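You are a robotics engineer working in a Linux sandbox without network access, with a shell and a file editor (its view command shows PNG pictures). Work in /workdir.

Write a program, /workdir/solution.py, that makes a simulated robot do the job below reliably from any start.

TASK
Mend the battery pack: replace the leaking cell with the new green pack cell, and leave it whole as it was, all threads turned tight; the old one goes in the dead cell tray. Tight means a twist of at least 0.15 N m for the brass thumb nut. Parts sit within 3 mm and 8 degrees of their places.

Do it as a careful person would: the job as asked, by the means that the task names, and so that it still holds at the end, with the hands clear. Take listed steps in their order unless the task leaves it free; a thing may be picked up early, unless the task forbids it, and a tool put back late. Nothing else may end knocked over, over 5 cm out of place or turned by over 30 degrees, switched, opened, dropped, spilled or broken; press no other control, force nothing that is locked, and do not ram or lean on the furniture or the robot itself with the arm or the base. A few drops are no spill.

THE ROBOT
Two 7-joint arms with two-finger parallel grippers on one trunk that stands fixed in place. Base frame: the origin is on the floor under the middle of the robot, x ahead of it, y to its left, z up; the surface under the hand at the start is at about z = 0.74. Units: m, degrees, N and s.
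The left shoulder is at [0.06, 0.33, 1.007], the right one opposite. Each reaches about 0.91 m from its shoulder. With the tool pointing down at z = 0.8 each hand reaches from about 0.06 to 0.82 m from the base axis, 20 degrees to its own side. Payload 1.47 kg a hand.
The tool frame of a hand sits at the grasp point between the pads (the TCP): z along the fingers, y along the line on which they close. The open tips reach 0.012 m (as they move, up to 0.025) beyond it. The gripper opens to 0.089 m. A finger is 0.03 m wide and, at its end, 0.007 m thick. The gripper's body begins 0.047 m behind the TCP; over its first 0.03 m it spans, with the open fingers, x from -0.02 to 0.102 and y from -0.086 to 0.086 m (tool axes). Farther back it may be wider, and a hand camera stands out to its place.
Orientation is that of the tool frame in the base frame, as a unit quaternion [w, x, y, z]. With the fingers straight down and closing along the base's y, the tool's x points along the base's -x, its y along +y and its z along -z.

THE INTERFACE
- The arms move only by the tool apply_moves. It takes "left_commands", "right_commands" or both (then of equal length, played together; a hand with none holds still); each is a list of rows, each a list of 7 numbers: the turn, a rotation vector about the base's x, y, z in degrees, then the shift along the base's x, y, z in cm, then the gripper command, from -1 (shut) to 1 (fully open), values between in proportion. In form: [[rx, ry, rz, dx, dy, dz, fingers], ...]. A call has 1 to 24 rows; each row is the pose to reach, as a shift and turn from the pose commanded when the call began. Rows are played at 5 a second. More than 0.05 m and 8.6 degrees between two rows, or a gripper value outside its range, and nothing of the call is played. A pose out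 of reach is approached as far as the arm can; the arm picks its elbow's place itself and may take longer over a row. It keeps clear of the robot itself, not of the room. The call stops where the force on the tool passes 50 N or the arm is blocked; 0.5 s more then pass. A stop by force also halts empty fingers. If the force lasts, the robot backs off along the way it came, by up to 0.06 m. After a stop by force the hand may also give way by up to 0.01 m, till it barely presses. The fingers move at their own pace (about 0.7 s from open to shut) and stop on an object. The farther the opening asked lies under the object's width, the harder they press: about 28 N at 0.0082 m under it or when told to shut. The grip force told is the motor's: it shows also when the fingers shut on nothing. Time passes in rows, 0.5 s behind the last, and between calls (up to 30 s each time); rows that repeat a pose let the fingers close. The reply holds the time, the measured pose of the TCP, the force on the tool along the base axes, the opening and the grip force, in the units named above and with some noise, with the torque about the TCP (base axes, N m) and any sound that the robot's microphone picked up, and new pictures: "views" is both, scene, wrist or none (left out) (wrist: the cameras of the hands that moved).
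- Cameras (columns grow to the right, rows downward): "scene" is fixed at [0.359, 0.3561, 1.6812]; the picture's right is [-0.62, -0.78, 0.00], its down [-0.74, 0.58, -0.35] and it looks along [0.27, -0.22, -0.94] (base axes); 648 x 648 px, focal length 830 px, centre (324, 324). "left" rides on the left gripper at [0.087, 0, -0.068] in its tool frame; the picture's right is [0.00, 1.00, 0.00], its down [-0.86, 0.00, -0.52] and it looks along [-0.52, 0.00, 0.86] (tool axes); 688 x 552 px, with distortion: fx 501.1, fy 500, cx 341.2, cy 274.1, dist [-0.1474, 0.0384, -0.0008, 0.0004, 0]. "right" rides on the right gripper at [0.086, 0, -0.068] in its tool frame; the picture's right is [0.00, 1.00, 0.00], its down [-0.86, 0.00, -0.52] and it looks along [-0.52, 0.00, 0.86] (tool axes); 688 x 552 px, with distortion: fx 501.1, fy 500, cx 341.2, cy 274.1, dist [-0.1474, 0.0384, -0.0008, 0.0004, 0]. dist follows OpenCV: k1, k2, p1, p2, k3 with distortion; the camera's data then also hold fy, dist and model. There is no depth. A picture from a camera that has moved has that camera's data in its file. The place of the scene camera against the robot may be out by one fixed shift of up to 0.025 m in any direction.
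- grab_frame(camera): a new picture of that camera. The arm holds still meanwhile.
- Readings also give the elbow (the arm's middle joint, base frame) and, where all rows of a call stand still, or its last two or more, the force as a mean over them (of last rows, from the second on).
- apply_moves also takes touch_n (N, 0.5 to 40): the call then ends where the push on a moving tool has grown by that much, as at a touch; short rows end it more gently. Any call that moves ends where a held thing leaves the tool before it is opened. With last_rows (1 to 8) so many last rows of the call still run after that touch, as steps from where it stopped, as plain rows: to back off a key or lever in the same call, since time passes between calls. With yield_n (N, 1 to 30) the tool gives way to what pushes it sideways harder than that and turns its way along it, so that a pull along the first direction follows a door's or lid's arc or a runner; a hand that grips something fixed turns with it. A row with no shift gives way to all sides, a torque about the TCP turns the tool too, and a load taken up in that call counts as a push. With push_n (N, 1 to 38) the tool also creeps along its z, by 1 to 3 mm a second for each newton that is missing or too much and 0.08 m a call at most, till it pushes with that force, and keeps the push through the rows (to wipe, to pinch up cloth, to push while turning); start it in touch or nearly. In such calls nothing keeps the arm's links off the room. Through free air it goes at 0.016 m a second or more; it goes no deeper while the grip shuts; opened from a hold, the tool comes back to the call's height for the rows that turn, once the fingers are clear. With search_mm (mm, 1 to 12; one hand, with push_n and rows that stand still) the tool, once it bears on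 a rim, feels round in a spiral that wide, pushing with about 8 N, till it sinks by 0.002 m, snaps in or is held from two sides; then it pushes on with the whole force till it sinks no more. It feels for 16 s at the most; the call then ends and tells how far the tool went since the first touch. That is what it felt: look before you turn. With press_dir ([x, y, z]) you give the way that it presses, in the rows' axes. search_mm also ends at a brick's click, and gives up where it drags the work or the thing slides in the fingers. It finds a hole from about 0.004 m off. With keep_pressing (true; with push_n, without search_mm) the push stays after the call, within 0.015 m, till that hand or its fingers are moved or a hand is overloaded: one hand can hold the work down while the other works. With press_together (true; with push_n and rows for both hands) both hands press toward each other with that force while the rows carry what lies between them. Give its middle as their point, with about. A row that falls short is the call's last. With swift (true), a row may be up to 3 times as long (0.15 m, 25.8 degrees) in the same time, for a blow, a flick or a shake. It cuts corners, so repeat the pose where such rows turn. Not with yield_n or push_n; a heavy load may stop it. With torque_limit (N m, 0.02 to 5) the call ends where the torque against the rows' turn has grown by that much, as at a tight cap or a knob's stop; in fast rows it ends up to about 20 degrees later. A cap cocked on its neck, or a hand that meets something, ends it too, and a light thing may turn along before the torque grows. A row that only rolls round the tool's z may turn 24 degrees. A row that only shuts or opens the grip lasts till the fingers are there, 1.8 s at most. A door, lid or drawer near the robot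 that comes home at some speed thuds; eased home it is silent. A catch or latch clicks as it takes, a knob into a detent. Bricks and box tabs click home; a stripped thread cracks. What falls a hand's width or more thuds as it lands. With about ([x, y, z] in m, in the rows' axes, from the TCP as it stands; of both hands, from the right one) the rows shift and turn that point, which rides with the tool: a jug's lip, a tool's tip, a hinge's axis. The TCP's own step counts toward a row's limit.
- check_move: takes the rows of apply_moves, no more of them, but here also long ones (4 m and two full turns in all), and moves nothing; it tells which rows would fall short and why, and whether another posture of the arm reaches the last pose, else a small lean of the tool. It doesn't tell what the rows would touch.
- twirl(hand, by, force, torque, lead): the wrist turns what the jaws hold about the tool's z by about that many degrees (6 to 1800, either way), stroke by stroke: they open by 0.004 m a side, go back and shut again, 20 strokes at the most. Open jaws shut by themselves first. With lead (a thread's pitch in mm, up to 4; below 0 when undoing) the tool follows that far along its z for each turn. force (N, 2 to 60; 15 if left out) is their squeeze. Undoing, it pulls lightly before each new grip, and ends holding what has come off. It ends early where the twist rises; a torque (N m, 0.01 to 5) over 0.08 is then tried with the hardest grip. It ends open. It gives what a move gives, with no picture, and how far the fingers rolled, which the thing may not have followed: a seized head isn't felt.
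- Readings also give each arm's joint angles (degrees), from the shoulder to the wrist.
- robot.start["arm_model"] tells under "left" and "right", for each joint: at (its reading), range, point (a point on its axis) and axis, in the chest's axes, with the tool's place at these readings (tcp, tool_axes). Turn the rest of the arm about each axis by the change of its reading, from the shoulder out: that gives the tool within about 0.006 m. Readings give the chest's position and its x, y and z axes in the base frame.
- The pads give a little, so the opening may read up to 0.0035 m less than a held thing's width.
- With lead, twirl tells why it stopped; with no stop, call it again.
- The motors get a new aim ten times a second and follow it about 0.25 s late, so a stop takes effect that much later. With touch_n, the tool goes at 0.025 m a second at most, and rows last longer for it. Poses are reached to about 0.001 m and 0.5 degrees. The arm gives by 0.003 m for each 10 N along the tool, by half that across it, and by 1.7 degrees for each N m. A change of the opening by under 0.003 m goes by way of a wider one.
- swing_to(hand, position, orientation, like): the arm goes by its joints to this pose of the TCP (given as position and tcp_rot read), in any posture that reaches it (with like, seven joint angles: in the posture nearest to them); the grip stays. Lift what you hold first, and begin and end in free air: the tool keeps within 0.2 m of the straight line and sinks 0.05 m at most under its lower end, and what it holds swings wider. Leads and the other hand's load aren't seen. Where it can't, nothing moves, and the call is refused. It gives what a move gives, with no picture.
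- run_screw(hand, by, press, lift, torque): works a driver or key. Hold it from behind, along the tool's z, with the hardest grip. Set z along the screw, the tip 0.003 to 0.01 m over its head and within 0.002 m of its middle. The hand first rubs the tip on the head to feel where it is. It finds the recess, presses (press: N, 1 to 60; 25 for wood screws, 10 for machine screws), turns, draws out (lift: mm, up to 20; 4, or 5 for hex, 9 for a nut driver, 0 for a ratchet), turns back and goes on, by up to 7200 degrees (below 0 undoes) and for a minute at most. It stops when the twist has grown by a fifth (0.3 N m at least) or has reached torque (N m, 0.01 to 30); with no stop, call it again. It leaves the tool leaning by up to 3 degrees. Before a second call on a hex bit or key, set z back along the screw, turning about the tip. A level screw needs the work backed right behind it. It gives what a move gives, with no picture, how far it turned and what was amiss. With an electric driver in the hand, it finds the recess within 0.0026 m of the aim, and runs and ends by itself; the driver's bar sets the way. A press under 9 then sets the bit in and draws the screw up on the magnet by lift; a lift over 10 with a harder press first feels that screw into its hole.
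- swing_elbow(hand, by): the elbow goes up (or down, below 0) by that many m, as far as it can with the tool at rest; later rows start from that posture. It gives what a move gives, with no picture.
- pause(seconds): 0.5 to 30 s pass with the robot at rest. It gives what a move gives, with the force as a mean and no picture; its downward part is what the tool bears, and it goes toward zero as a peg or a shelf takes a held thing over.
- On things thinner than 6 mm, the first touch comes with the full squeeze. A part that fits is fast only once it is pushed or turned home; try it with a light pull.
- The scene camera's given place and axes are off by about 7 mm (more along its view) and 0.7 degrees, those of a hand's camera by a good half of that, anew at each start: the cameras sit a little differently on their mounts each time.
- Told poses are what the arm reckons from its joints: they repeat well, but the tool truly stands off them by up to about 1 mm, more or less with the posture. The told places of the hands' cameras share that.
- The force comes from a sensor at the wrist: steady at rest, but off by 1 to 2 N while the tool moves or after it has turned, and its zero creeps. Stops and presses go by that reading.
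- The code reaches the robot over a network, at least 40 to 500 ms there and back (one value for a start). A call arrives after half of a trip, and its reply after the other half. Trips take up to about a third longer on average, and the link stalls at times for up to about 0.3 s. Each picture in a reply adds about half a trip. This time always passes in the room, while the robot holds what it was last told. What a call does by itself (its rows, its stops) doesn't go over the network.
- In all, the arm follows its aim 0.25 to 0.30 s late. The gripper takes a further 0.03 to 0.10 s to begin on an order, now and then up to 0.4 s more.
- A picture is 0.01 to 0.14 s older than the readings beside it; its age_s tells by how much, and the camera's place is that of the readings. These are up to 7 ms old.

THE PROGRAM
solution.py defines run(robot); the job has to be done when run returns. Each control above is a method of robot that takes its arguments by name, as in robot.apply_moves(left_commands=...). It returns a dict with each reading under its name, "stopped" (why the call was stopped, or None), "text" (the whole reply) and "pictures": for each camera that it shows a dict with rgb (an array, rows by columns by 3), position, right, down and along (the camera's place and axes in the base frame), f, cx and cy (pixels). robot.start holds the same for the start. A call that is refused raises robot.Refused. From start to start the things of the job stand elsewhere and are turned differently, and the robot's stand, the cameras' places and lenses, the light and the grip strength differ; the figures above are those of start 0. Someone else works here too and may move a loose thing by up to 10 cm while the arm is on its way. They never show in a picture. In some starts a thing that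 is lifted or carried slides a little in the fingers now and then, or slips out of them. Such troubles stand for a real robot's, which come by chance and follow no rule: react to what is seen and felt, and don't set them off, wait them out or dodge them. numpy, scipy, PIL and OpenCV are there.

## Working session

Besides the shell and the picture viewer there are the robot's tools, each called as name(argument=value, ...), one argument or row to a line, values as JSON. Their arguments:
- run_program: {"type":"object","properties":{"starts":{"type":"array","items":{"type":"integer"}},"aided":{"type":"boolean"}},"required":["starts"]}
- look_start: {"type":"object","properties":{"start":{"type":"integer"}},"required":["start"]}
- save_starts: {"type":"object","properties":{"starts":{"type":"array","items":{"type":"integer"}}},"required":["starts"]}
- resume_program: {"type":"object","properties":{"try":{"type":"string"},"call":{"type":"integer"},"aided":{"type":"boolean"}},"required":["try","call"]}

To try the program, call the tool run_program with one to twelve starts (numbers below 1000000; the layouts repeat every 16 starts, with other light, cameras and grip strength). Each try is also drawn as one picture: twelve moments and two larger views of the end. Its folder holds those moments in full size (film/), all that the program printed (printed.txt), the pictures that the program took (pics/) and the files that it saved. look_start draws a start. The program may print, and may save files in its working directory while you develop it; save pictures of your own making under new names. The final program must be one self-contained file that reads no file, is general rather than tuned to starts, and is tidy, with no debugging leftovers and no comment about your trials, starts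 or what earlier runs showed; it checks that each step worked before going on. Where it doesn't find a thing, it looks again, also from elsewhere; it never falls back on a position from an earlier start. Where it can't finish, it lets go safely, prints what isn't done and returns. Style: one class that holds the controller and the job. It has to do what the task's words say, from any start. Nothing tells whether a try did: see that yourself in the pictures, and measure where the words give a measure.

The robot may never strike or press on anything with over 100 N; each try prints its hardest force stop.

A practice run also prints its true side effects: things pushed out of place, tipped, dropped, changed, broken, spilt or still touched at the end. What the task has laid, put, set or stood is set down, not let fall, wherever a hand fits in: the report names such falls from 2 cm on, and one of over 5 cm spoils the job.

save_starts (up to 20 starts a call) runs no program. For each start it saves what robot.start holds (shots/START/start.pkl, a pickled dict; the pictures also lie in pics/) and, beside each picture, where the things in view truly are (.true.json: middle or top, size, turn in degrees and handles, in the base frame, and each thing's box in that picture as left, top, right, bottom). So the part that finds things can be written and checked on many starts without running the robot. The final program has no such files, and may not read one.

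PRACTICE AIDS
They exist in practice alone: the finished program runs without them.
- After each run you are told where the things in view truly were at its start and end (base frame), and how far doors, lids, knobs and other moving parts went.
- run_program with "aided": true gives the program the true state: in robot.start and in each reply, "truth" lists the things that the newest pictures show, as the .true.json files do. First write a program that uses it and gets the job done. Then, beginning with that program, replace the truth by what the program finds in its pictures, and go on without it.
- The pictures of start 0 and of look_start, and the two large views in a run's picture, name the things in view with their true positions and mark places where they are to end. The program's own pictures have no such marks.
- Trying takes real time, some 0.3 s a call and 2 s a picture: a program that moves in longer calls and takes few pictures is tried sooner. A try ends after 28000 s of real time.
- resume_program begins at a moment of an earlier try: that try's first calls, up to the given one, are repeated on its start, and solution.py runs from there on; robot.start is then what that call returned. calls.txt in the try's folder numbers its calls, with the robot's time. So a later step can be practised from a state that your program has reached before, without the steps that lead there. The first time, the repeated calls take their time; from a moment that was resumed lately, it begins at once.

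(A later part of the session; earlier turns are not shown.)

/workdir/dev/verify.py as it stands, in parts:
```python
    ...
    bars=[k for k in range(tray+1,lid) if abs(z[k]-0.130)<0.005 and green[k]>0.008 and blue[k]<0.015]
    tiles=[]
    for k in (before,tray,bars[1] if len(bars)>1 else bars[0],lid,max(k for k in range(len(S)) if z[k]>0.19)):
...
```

```bash
cd /workdir; python - <<'EOF'
s=open('dev/verify.py').read()
a=s.index("    high=["); b=s.index("    tiles=[]")
s=s[:a]+"""    high=[k for k in range(12,len(S)) if abs(z[k]-0.1405)<0.003]
    before=max(high,key=lambda k:green[k]*(blue[k]<0.03))
    first=[k for k in range(before,len(S)) if abs(z[k]-0.1305)<0.002][0]
    tray=[k for k in range(before+1,first) if abs(z[k]-0.151)<0.003][-1]
    lid=max([k for k in high if k>first],key=lambda k:blue[k])
    bars=[first,first]
"""+s[b:]
open('dev/verify.py','w').write(s)
EOF
python dev/verify.py tmp/va.png 037_start11{2,3,4,5}; python dev/verify.py tmp/vb.png 037_start11{6,7,8,9}; python dev/verify.py tmp/vc.png 037_start12{4,5,6,7}; ls tmp/v[abc].png
```

```text
tmp/va.png
tmp/vc.pngTraceback (most recent call last):
  File "/workdir/dev/verify.py", line 17, in <module>
    tray=[k for k in range(before+1,first) if abs(z[k]-0.151)<0.003][-1]
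         ~~~~~~~~~~~~~~~~~~~~~~~~~~~~~~~~~~~~~~~~~~~~~~~~~~~~~~~~~~~^^^^
IndexError: list index out of range
```

View /workdir/tmp/va.png

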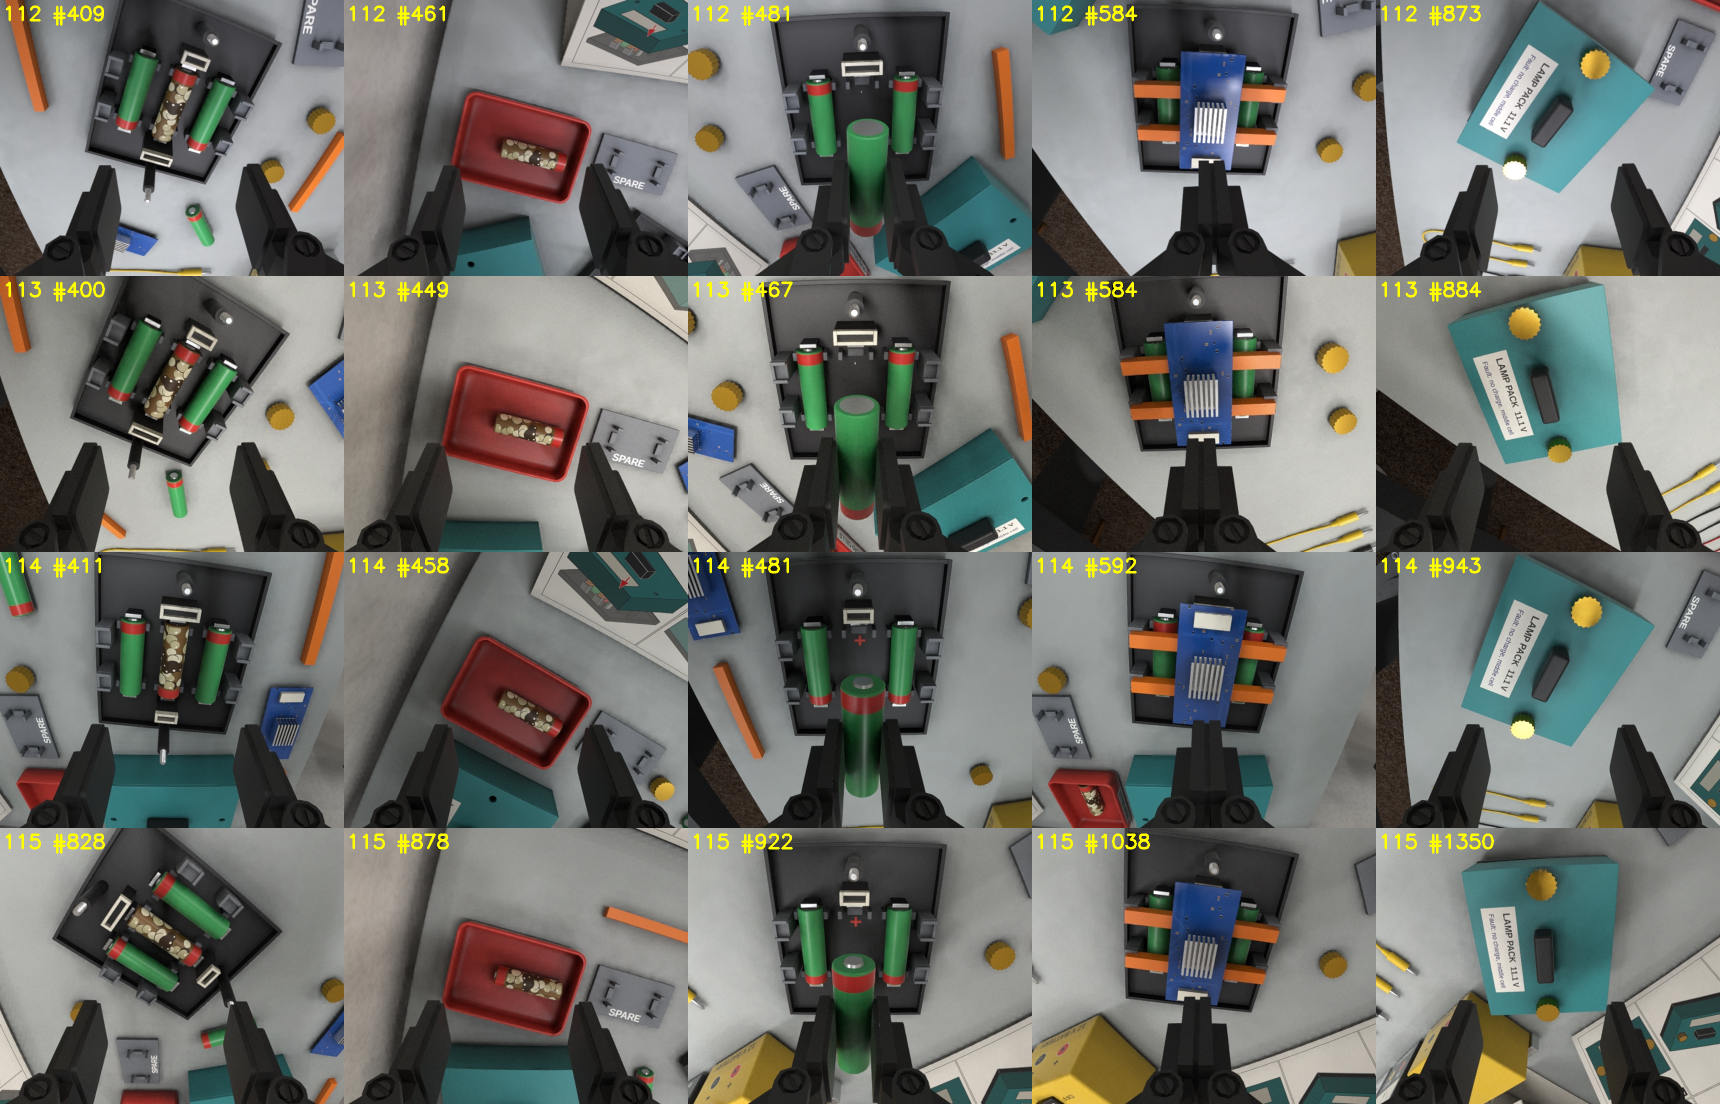

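View /workdir/tmp/vc.png

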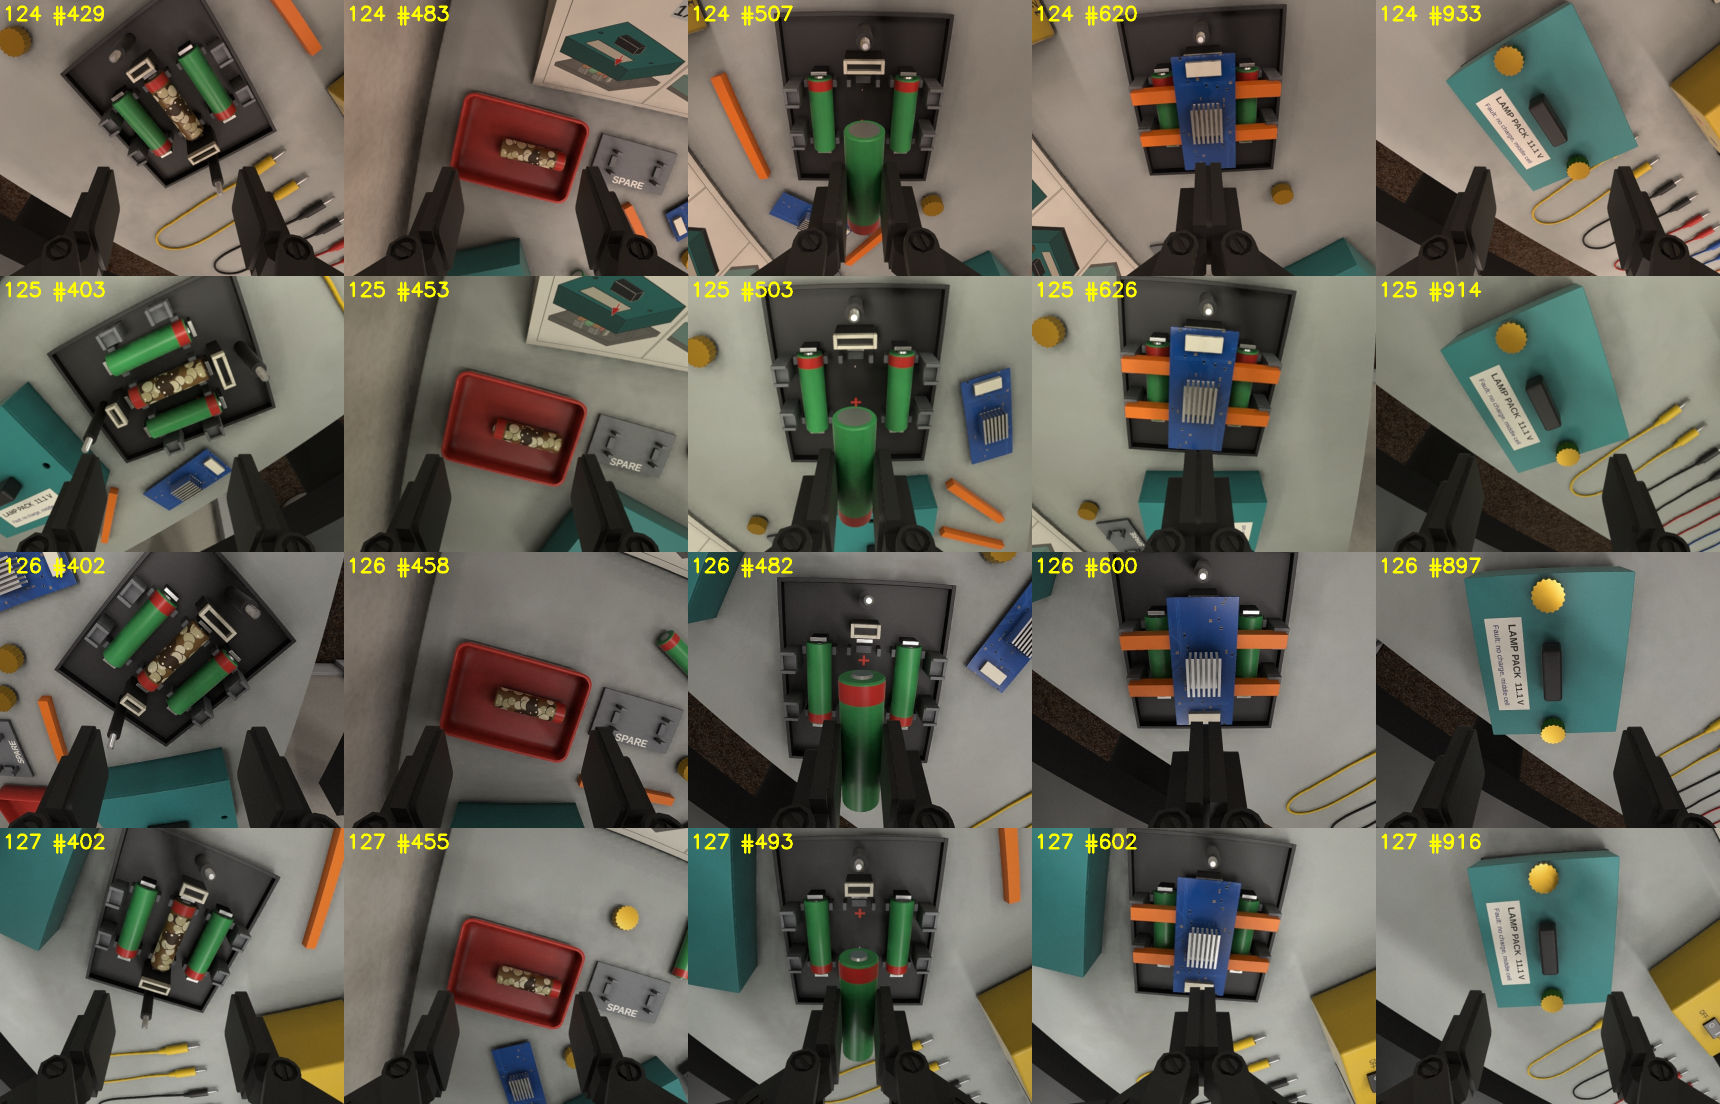

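```bash
cd /workdir; sed -i 's/first=\[k for k in range(before,len(S)) if abs(z\[k\]-0.1305)<0.002\]\[0\]/first=[k for k in range(before+8,len(S)) if abs(z[k]-0.1305)<0.002][0]/' dev/verify.py; python dev/verify.py tmp/vb.png 037_start11{6,7,8,9}
```

```text
Traceback (most recent call last):
  File "/workdir/dev/verify.py", line 17, in <module>
    tray=[k for k in range(before+1,first) if abs(z[k]-0.151)<0.003][-1]
         ~~~~~~~~~~~~~~~~~~~~~~~~~~~~~~~~~~~~~~~~~~~~~~~~~~~~~~~~~~~^^^^
IndexError: list index out of range
```

View /workdir/tmp/vb.png

```text
The path /workdir/tmp/vb.png does not exist. Please provide a valid path.
```

```bash
cd /workdir; ls; cat dev/verify.py; cat dev/pics.py; ls -d */037* 2>/dev/null; cmp solution.py <(cat solution.py) && echo ok; wc -l solution.py
```

```text
build.py
dev
pics
runs
shots
solution.py
src
src_023
src_024
src_028
src_034
src_035
src_037
src_pre036
start0
tmp
"""Sheets of each try: the cells before, the tray, the cells after, the pack before its cover, the end."""
import sys,glob,json,cv2,numpy as np
sys.path.insert(0,'dev'); import pics
def seq(run):
    fs=sorted(glob.glob(f'runs/{run}/pics/*_left.json'),key=lambda f:int(f.split('/')[-1].split('_')[0]))
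    return [(f[:-4]+'png',pics.hand(json.load(open(f)))) for f in fs]
def count(im,lo,hi,s):
    h,sa,v=cv2.split(cv2.cvtColor(im,cv2.COLOR_BGR2HSV)); return ((h>=lo)&(h<=hi)&(sa>s)&(v>40)).mean()
rows=[]
for run in sys.argv[2:]:
    S=seq(run); ims=[cv2.imread(f) for f,_ in S]; z=np.array([h[2,3]-0.74 for _,h in S])
    red=np.array([count(i,0,4,130)+count(i,174,180,130) for i in ims])
    green=np.array([count(i,50,78,80) for i in ims]); blue=np.array([count(i,104,122,90) for i in ims])
    high=[k for k in range(12,len(S)) if abs(z[k]-0.1405)<0.003]
    before=max(high,key=lambda k:green[k]*(blue[k]<0.03))
    first=[k for k in range(before+8,len(S)) if abs(z[k]-0.1305)<0.002][0]
    tray=[k for k in range(before+1,first) if abs(z[k]-0.151)<0.003][-1]
    lid=max([k for k in high if k>first],key=lambda k:blue[k])
    bars=[first,first]
    tiles=[]
    for k in (before,tray,bars[1] if len(bars)>1 else bars[0],lid,max(k for k in range(len(S)) if z[k]>0.19)):
        im=ims[k].copy(); cv2.putText(im,run[-3:]+' #'+S[k][0].split('/')[-1][:-9],(5,40),0,1.3,(0,255,255),3)
        tiles.append(cv2.resize(im,None,fx=0.5,fy=0.5,interpolation=cv2.INTER_AREA))
    rows.append(np.hstack(tiles))
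cv2.imwrite(sys.argv[1],np.vstack(rows))
"""pics.py RUN scale cols call... : sheet of a plain run's pictures, with the hand's pose"""
import sys,json,glob,cv2,numpy as np
from scipy.spatial.transform import Rotation as R
def hand(j):
    cam=np.eye(4); cam[:3,:3]=np.transpose([j['right'],j['down'],j['along']]); cam[:3,3]=j['position']
    m=np.eye(4); s,c=0.5189,0.8549; m[:3,:3]=np.transpose([[0,1,0],[-c,0,-s],[-s,0,c]]); m[:3,3]=0.087,0,-0.068
    t=cam@np.linalg.inv(m); t[:3,:3]=t[:3,:3]@np.diag([-1,1,-1.]); return t
def txt(t): return '%.3f %.3f %.3f|%.0f %.0f %.0f'%(*t[:3,3],*R.from_matrix(t[:3,:3]).as_euler('ZYX',degrees=True))
if __name__=='__main__':
    run=sys.argv[1]; fs=sorted(glob.glob(f'runs/{run}/pics/*_left.json'),key=lambda f:int(f.split('/')[-1].split('_')[0]))
    times={int(l.split()[0]):l.split()[1] for l in open(f'runs/{run}/calls.txt') if l[0].isdigit()}
    num=lambda f:int(f.split('/')[-1].split('_')[0])
    if len(sys.argv)<5:
        a,b=(int(sys.argv[2]),int(sys.argv[3])) if len(sys.argv)==4 else (0,9999)
        for f in fs:
            if a<=num(f)<=b: print(num(f),times.get(num(f)),txt(hand(json.load(open(f)))))
    else:
        sc,cols=float(sys.argv[2]),int(sys.argv[3]); ims=[]
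        for n in map(int,sys.argv[4:]):
            f=[f for f in fs if num(f)==n][0]; im=cv2.imread(f[:-4]+'png')
            cv2.putText(im,f'{n} '+txt(hand(json.load(open(f)))),(5,28),0,0.8,(0,255,255),2); ims.append(cv2.resize(im,None,fx=sc,fy=sc,interpolation=cv2.INTER_AREA))
        while len(ims)%cols: ims.append(0*ims[0])
        cv2.imwrite('tmp/v.png',np.vstack([np.hstack(ims[i:i+cols]) for i in range(0,len(ims),cols)]))
runs/037_start112
runs/037_start113
runs/037_start114
runs/037_start115
runs/037_start116
runs/037_start117
runs/037_start118
runs/037_start119
runs/037_start124
runs/037_start125
runs/037_start126
runs/037_start127
ok
1592 solution.py
```

```bash
cd /workdir; for s in 116 117 118 119; do echo == $s; python dev/verify.py tmp/ver_$s.png 037_start$s 2>&1 | tail -1; done; ls tmp/ver_11*; ls runs/037_start116; wc -l src_037/* ; ls -la solution.py src_037
```

```text
== 116
IndexError: list index out of range
== 117
== 118
== 119
tmp/ver_117.png
tmp/ver_118.png
tmp/ver_119.png
calls.txt
film
film.png
pics
printed.txt
solution.py
  238 src_037/a_head.py
  176 src_037/b_move.py
  308 src_037/c_see.py
   76 src_037/d_map.py
  224 src_037/e_plan.py
  564 src_037/f_job.py
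    2 src_037/z_run.py
 1588 total
-rw-r--r-- 1 agent agent 82606 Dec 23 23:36 solution.py

src_037:
total 108
drwxr-xr-x  2 agent agent  4096 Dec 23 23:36 .
drwxr-xr-x 16 agent agent  4096 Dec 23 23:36 ..
-rw-r--r--  1 agent agent 10911 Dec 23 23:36 a_head.py
-rw-r--r--  1 agent agent  9305 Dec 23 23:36 b_move.py
-rw-r--r--  1 agent agent 17829 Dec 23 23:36 c_see.py
-rw-r--r--  1 agent agent  4242 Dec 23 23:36 d_map.py
-rw-r--r--  1 agent agent 13831 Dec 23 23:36 e_plan.py
-rw-r--r--  1 agent agent 26439 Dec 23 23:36 f_job.py
-rw-r--r--  1 agent agent    45 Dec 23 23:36 z_run.py
```

```bash
cd /workdir; cmp solution.py runs/037_start116/solution.py && echo "same as the tried program"; python -c "
import cv2,numpy as np
cv2.imwrite('tmp/ver_117_119.png',np.vstack([cv2.imread(f'tmp/ver_{s}.png') for s in (117,118,119)]))"; cat runs/037_start116/printed.txt | tail -20; python dev/pics.py 037_start116
```

```text
same as the tried program
The pack is mended.
0 None 0.369 0.446 1.099|0 0 0
11 19.5 0.620 0.081 1.070|180 22 -0
14 24.2 0.741 0.221 1.070|-180 27 0
19 31.1 0.621 0.330 1.070|180 25 -0
24 38.5 0.530 0.351 1.060|-90 35 -0
28 48.5 0.531 0.141 1.069|-90 20 -0
30 54.8 0.431 0.121 1.060|-45 15 -0
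33 59.9 0.421 0.330 1.060|-25 15 -0
43 79.2 0.440 0.307 0.910|105 0 -0
46 90.8 0.446 0.321 0.910|-150 0 -0
50 94.5 0.434 0.324 0.910|-60 0 0
64 122.5 0.440 0.379 0.895|-91 0 -0
69 134.0 0.440 0.379 0.831|-91 0 0
138 282.1 0.440 0.379 0.862|-30 0 -0
146 299.4 0.532 0.192 0.803|165 0 -0
156 322.0 0.437 0.251 0.897|179 0 0
159 328.6 0.438 0.252 0.831|179 0 0
222 451.7 0.438 0.252 0.863|-29 -0 0
230 461.4 0.472 0.161 0.804|-135 1 -0
239 481.2 0.439 0.315 0.896|-91 0 -0
244 489.2 0.438 0.317 0.830|-90 0 0
250 499.2 0.439 0.316 0.909|-90 0 0
260 523.7 0.442 0.492 0.850|180 -0 -0
271 540.3 0.458 0.316 0.940|-180 -0 0
287 569.7 0.439 0.317 0.877|-90 -0 0
289 572.3 0.439 0.318 0.812|-90 0 -0
300 597.5 0.440 0.316 0.862|-90 0 0
305 604.9 0.601 0.142 0.804|-135 0 -0
315 621.9 0.452 0.331 0.941|-135 0 0
330 650.6 0.437 0.333 0.864|-179 0 -0
334 656.4 0.437 0.333 0.801|-179 0 0
345 680.1 0.437 0.332 0.863|-179 0 0
353 696.1 0.323 0.380 0.804|-90 -0 -0
363 711.8 0.438 0.333 0.941|-90 0 -0
380 741.2 0.437 0.292 0.865|-178 0 0
382 743.9 0.437 0.292 0.801|-178 0 0
394 772.8 0.437 0.292 0.862|-178 0 -0
400 786.1 0.543 0.352 0.804|-90 0 0
411 806.2 0.437 0.309 0.881|-90 0 0
413 811.3 0.437 0.331 0.940|-90 0 -0
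426 833.4 0.438 0.312 0.849|-88 -0 0
429 841.7 0.437 0.312 0.784|-88 0 -0
446 873.6 0.609 0.499 0.900|-165 20 -0
451 880.8 0.606 0.484 0.811|90 1 -0
461 900.1 0.607 0.491 0.882|-165 20 0
469 914.4 0.614 0.270 0.837|105 0 0
472 921.4 0.614 0.271 0.771|105 1 0
482 937.4 0.437 0.311 0.871|-88 0 -0
486 945.7 0.436 0.310 0.802|-88 -0 -0
501 974.4 0.322 0.382 0.834|-90 0 0
505 979.7 0.323 0.382 0.770|-90 1 -0
514 993.8 0.437 0.331 0.871|-178 0 -0
519 1004.5 0.437 0.332 0.809|-179 0 0
535 1034.8 0.542 0.352 0.834|-90 0 0
538 1040.8 0.542 0.350 0.769|-89 1 -0
548 1059.6 0.437 0.294 0.871|-178 0 0
551 1065.9 0.437 0.292 0.809|-178 0 0
567 1095.3 0.602 0.141 0.841|-135 0 -0
570 1102.2 0.602 0.142 0.776|-135 1 -0
578 1114.2 0.437 0.313 0.871|-88 1 -0
582 1123.8 0.436 0.312 0.821|-88 1 -0
591 1141.9 0.437 0.310 0.880|-90 -0 -0
598 1150.9 0.441 0.492 0.880|180 -0 -0
600 1154.0 0.441 0.492 0.814|-180 0 0
612 1195.9 0.436 0.312 0.909|-89 0 0
617 1211.1 0.436 0.312 0.849|-88 0 0
631 1262.5 0.532 0.192 0.834|165 0 -0
635 1276.1 0.532 0.193 0.769|165 0 -0
644 1297.8 0.435 0.376 0.863|-165 0 0
647 1310.3 0.433 0.377 0.845|-165 1 0
654 1341.0 0.434 0.378 0.900|-165 0 0
658 1351.0 0.435 0.377 0.835|-165 0 0
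724 1492.1 0.451 0.327 0.941|-135 0 -0
737 1526.7 0.472 0.162 0.834|-135 0 -0
741 1539.2 0.472 0.163 0.769|-135 0 -0
749 1566.2 0.419 0.253 0.871|-165 -0 -0
752 1578.6 0.418 0.253 0.844|-165 0 -0
758 1596.1 0.418 0.253 0.900|-165 0 -0
761 1612.3 0.417 0.252 0.835|-165 0 -0
834 None 0.442 0.331 0.941|-135 0 -0
845 None 0.465 0.373 0.896|-160 0 -0
848 None 0.465 0.373 0.831|-160 0 0
860 None 0.454 0.329 0.941|-135 0 -0
870 None 0.441 0.313 0.896|-113 0 0
874 None 0.442 0.314 0.830|-113 0 -0
884 None 0.434 0.334 0.941|-75 0 0
```

View /workdir/tmp/ver_117_119.png

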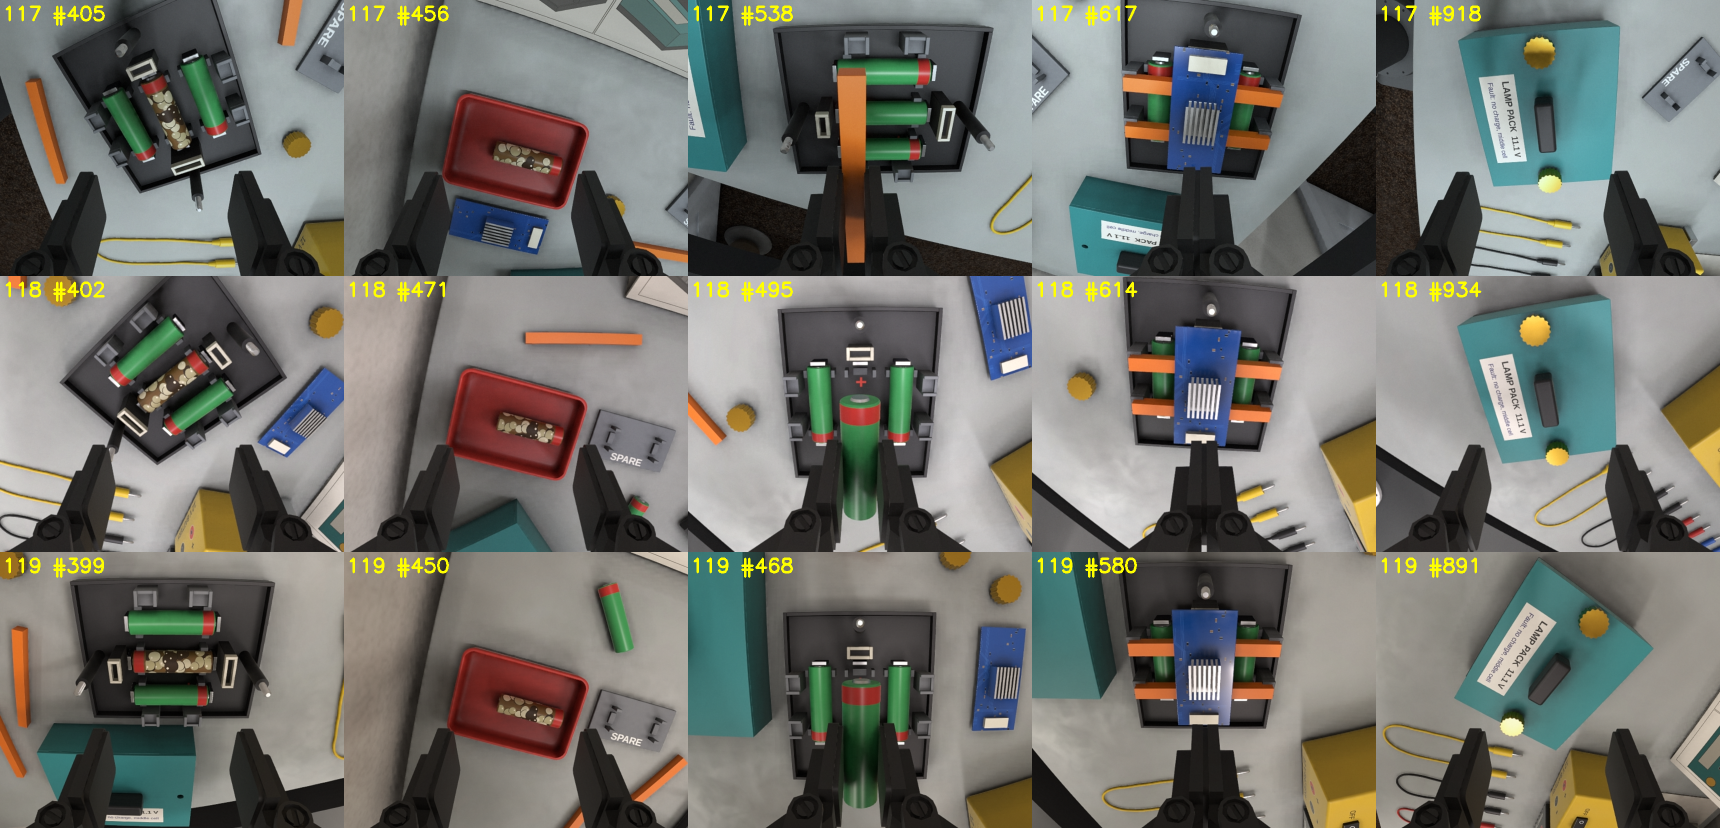

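```bash
cd /workdir; python dev/pics.py 037_start116 0.6 3 411 461 482 514 591 884; grep -nE "open\(|imread|imwrite|np\.load|pickle|truth|^class |^def |^import|^from" solution.py; grep -n "torque" solution.py | head -20
```

```text
11:from functools import partial
12:from itertools import product
13:from types import SimpleNamespace
15:import cv2
16:import numpy as np
17:from numpy.linalg import inv, norm
18:from scipy.spatial import cKDTree
19:from scipy.spatial.transform import Rotation
22:def frame(x=0.0, y=0.0, z=0.0, yaw=0.0, pitch=0.0, roll=0.0):
29:def figures(pose, least_yaw=-180):
35:def pitch_of(pose):
40:def raised(pose, rise):
44:def placed(pose, points):
48:def apart(first, second):
52:def alike(first, second, distance, angle):
57:def box(half_x, half_y, low, high, x=0.0, y=0.0):
61:def post(radius, low, high, x=0.0, y=0.0):
67:def rod(radius, start, end, y=0.0, low=0.0):
71:def rounded(half_x, half_y, low, high, radius):
76:def lattice(solids):
183:def hand_solids(opening):
194:def new_thing(name, kind, home=None):
203:def obstacle(solids, place):
207:class PackMender:
1591:def run(robot):
1329:            self.roll(high - low, min(left, lead), 18 if stroke else 12, torque_limit=limit)
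1336:    def twirl(self, angle, torque):
1337:        """Turns a nut down with the hardest grip; tells whether it stood up to the torque."""
1338:        reply = self.call('twirl', hand='left', by=angle, force=60, torque=torque, lead=THREAD_PITCH * 1000)
1340:        return 'torque asked' in (reply['stopped'] or '')
```

View /workdir/tmp/v.png

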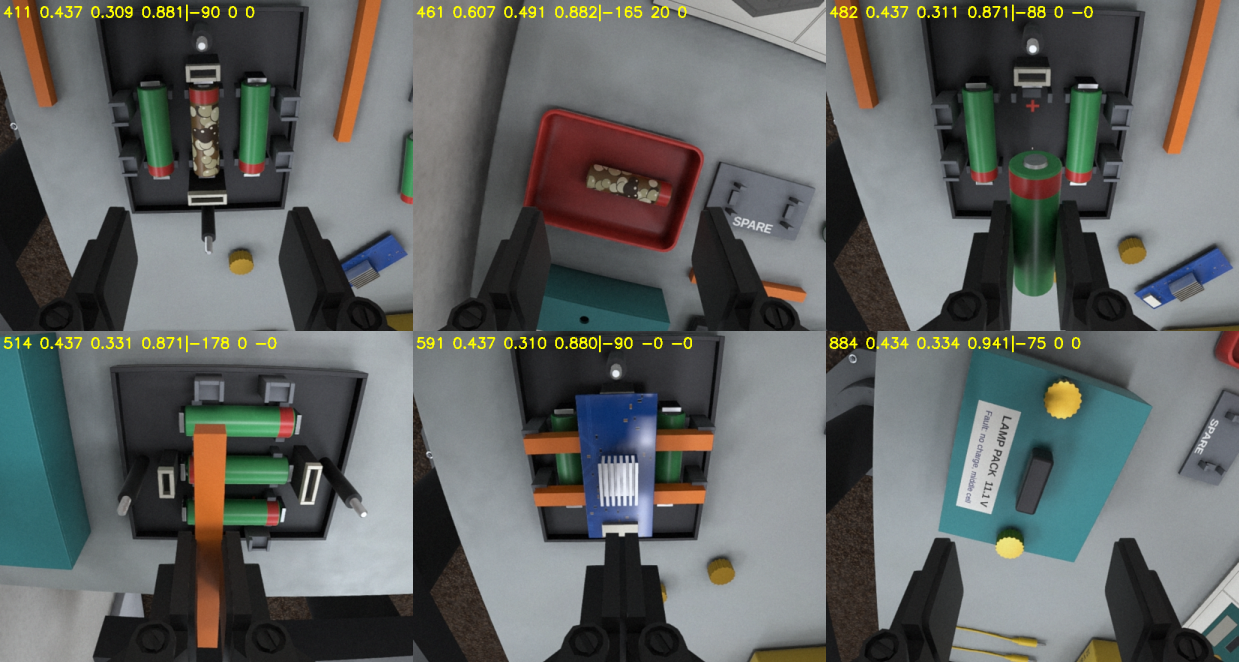

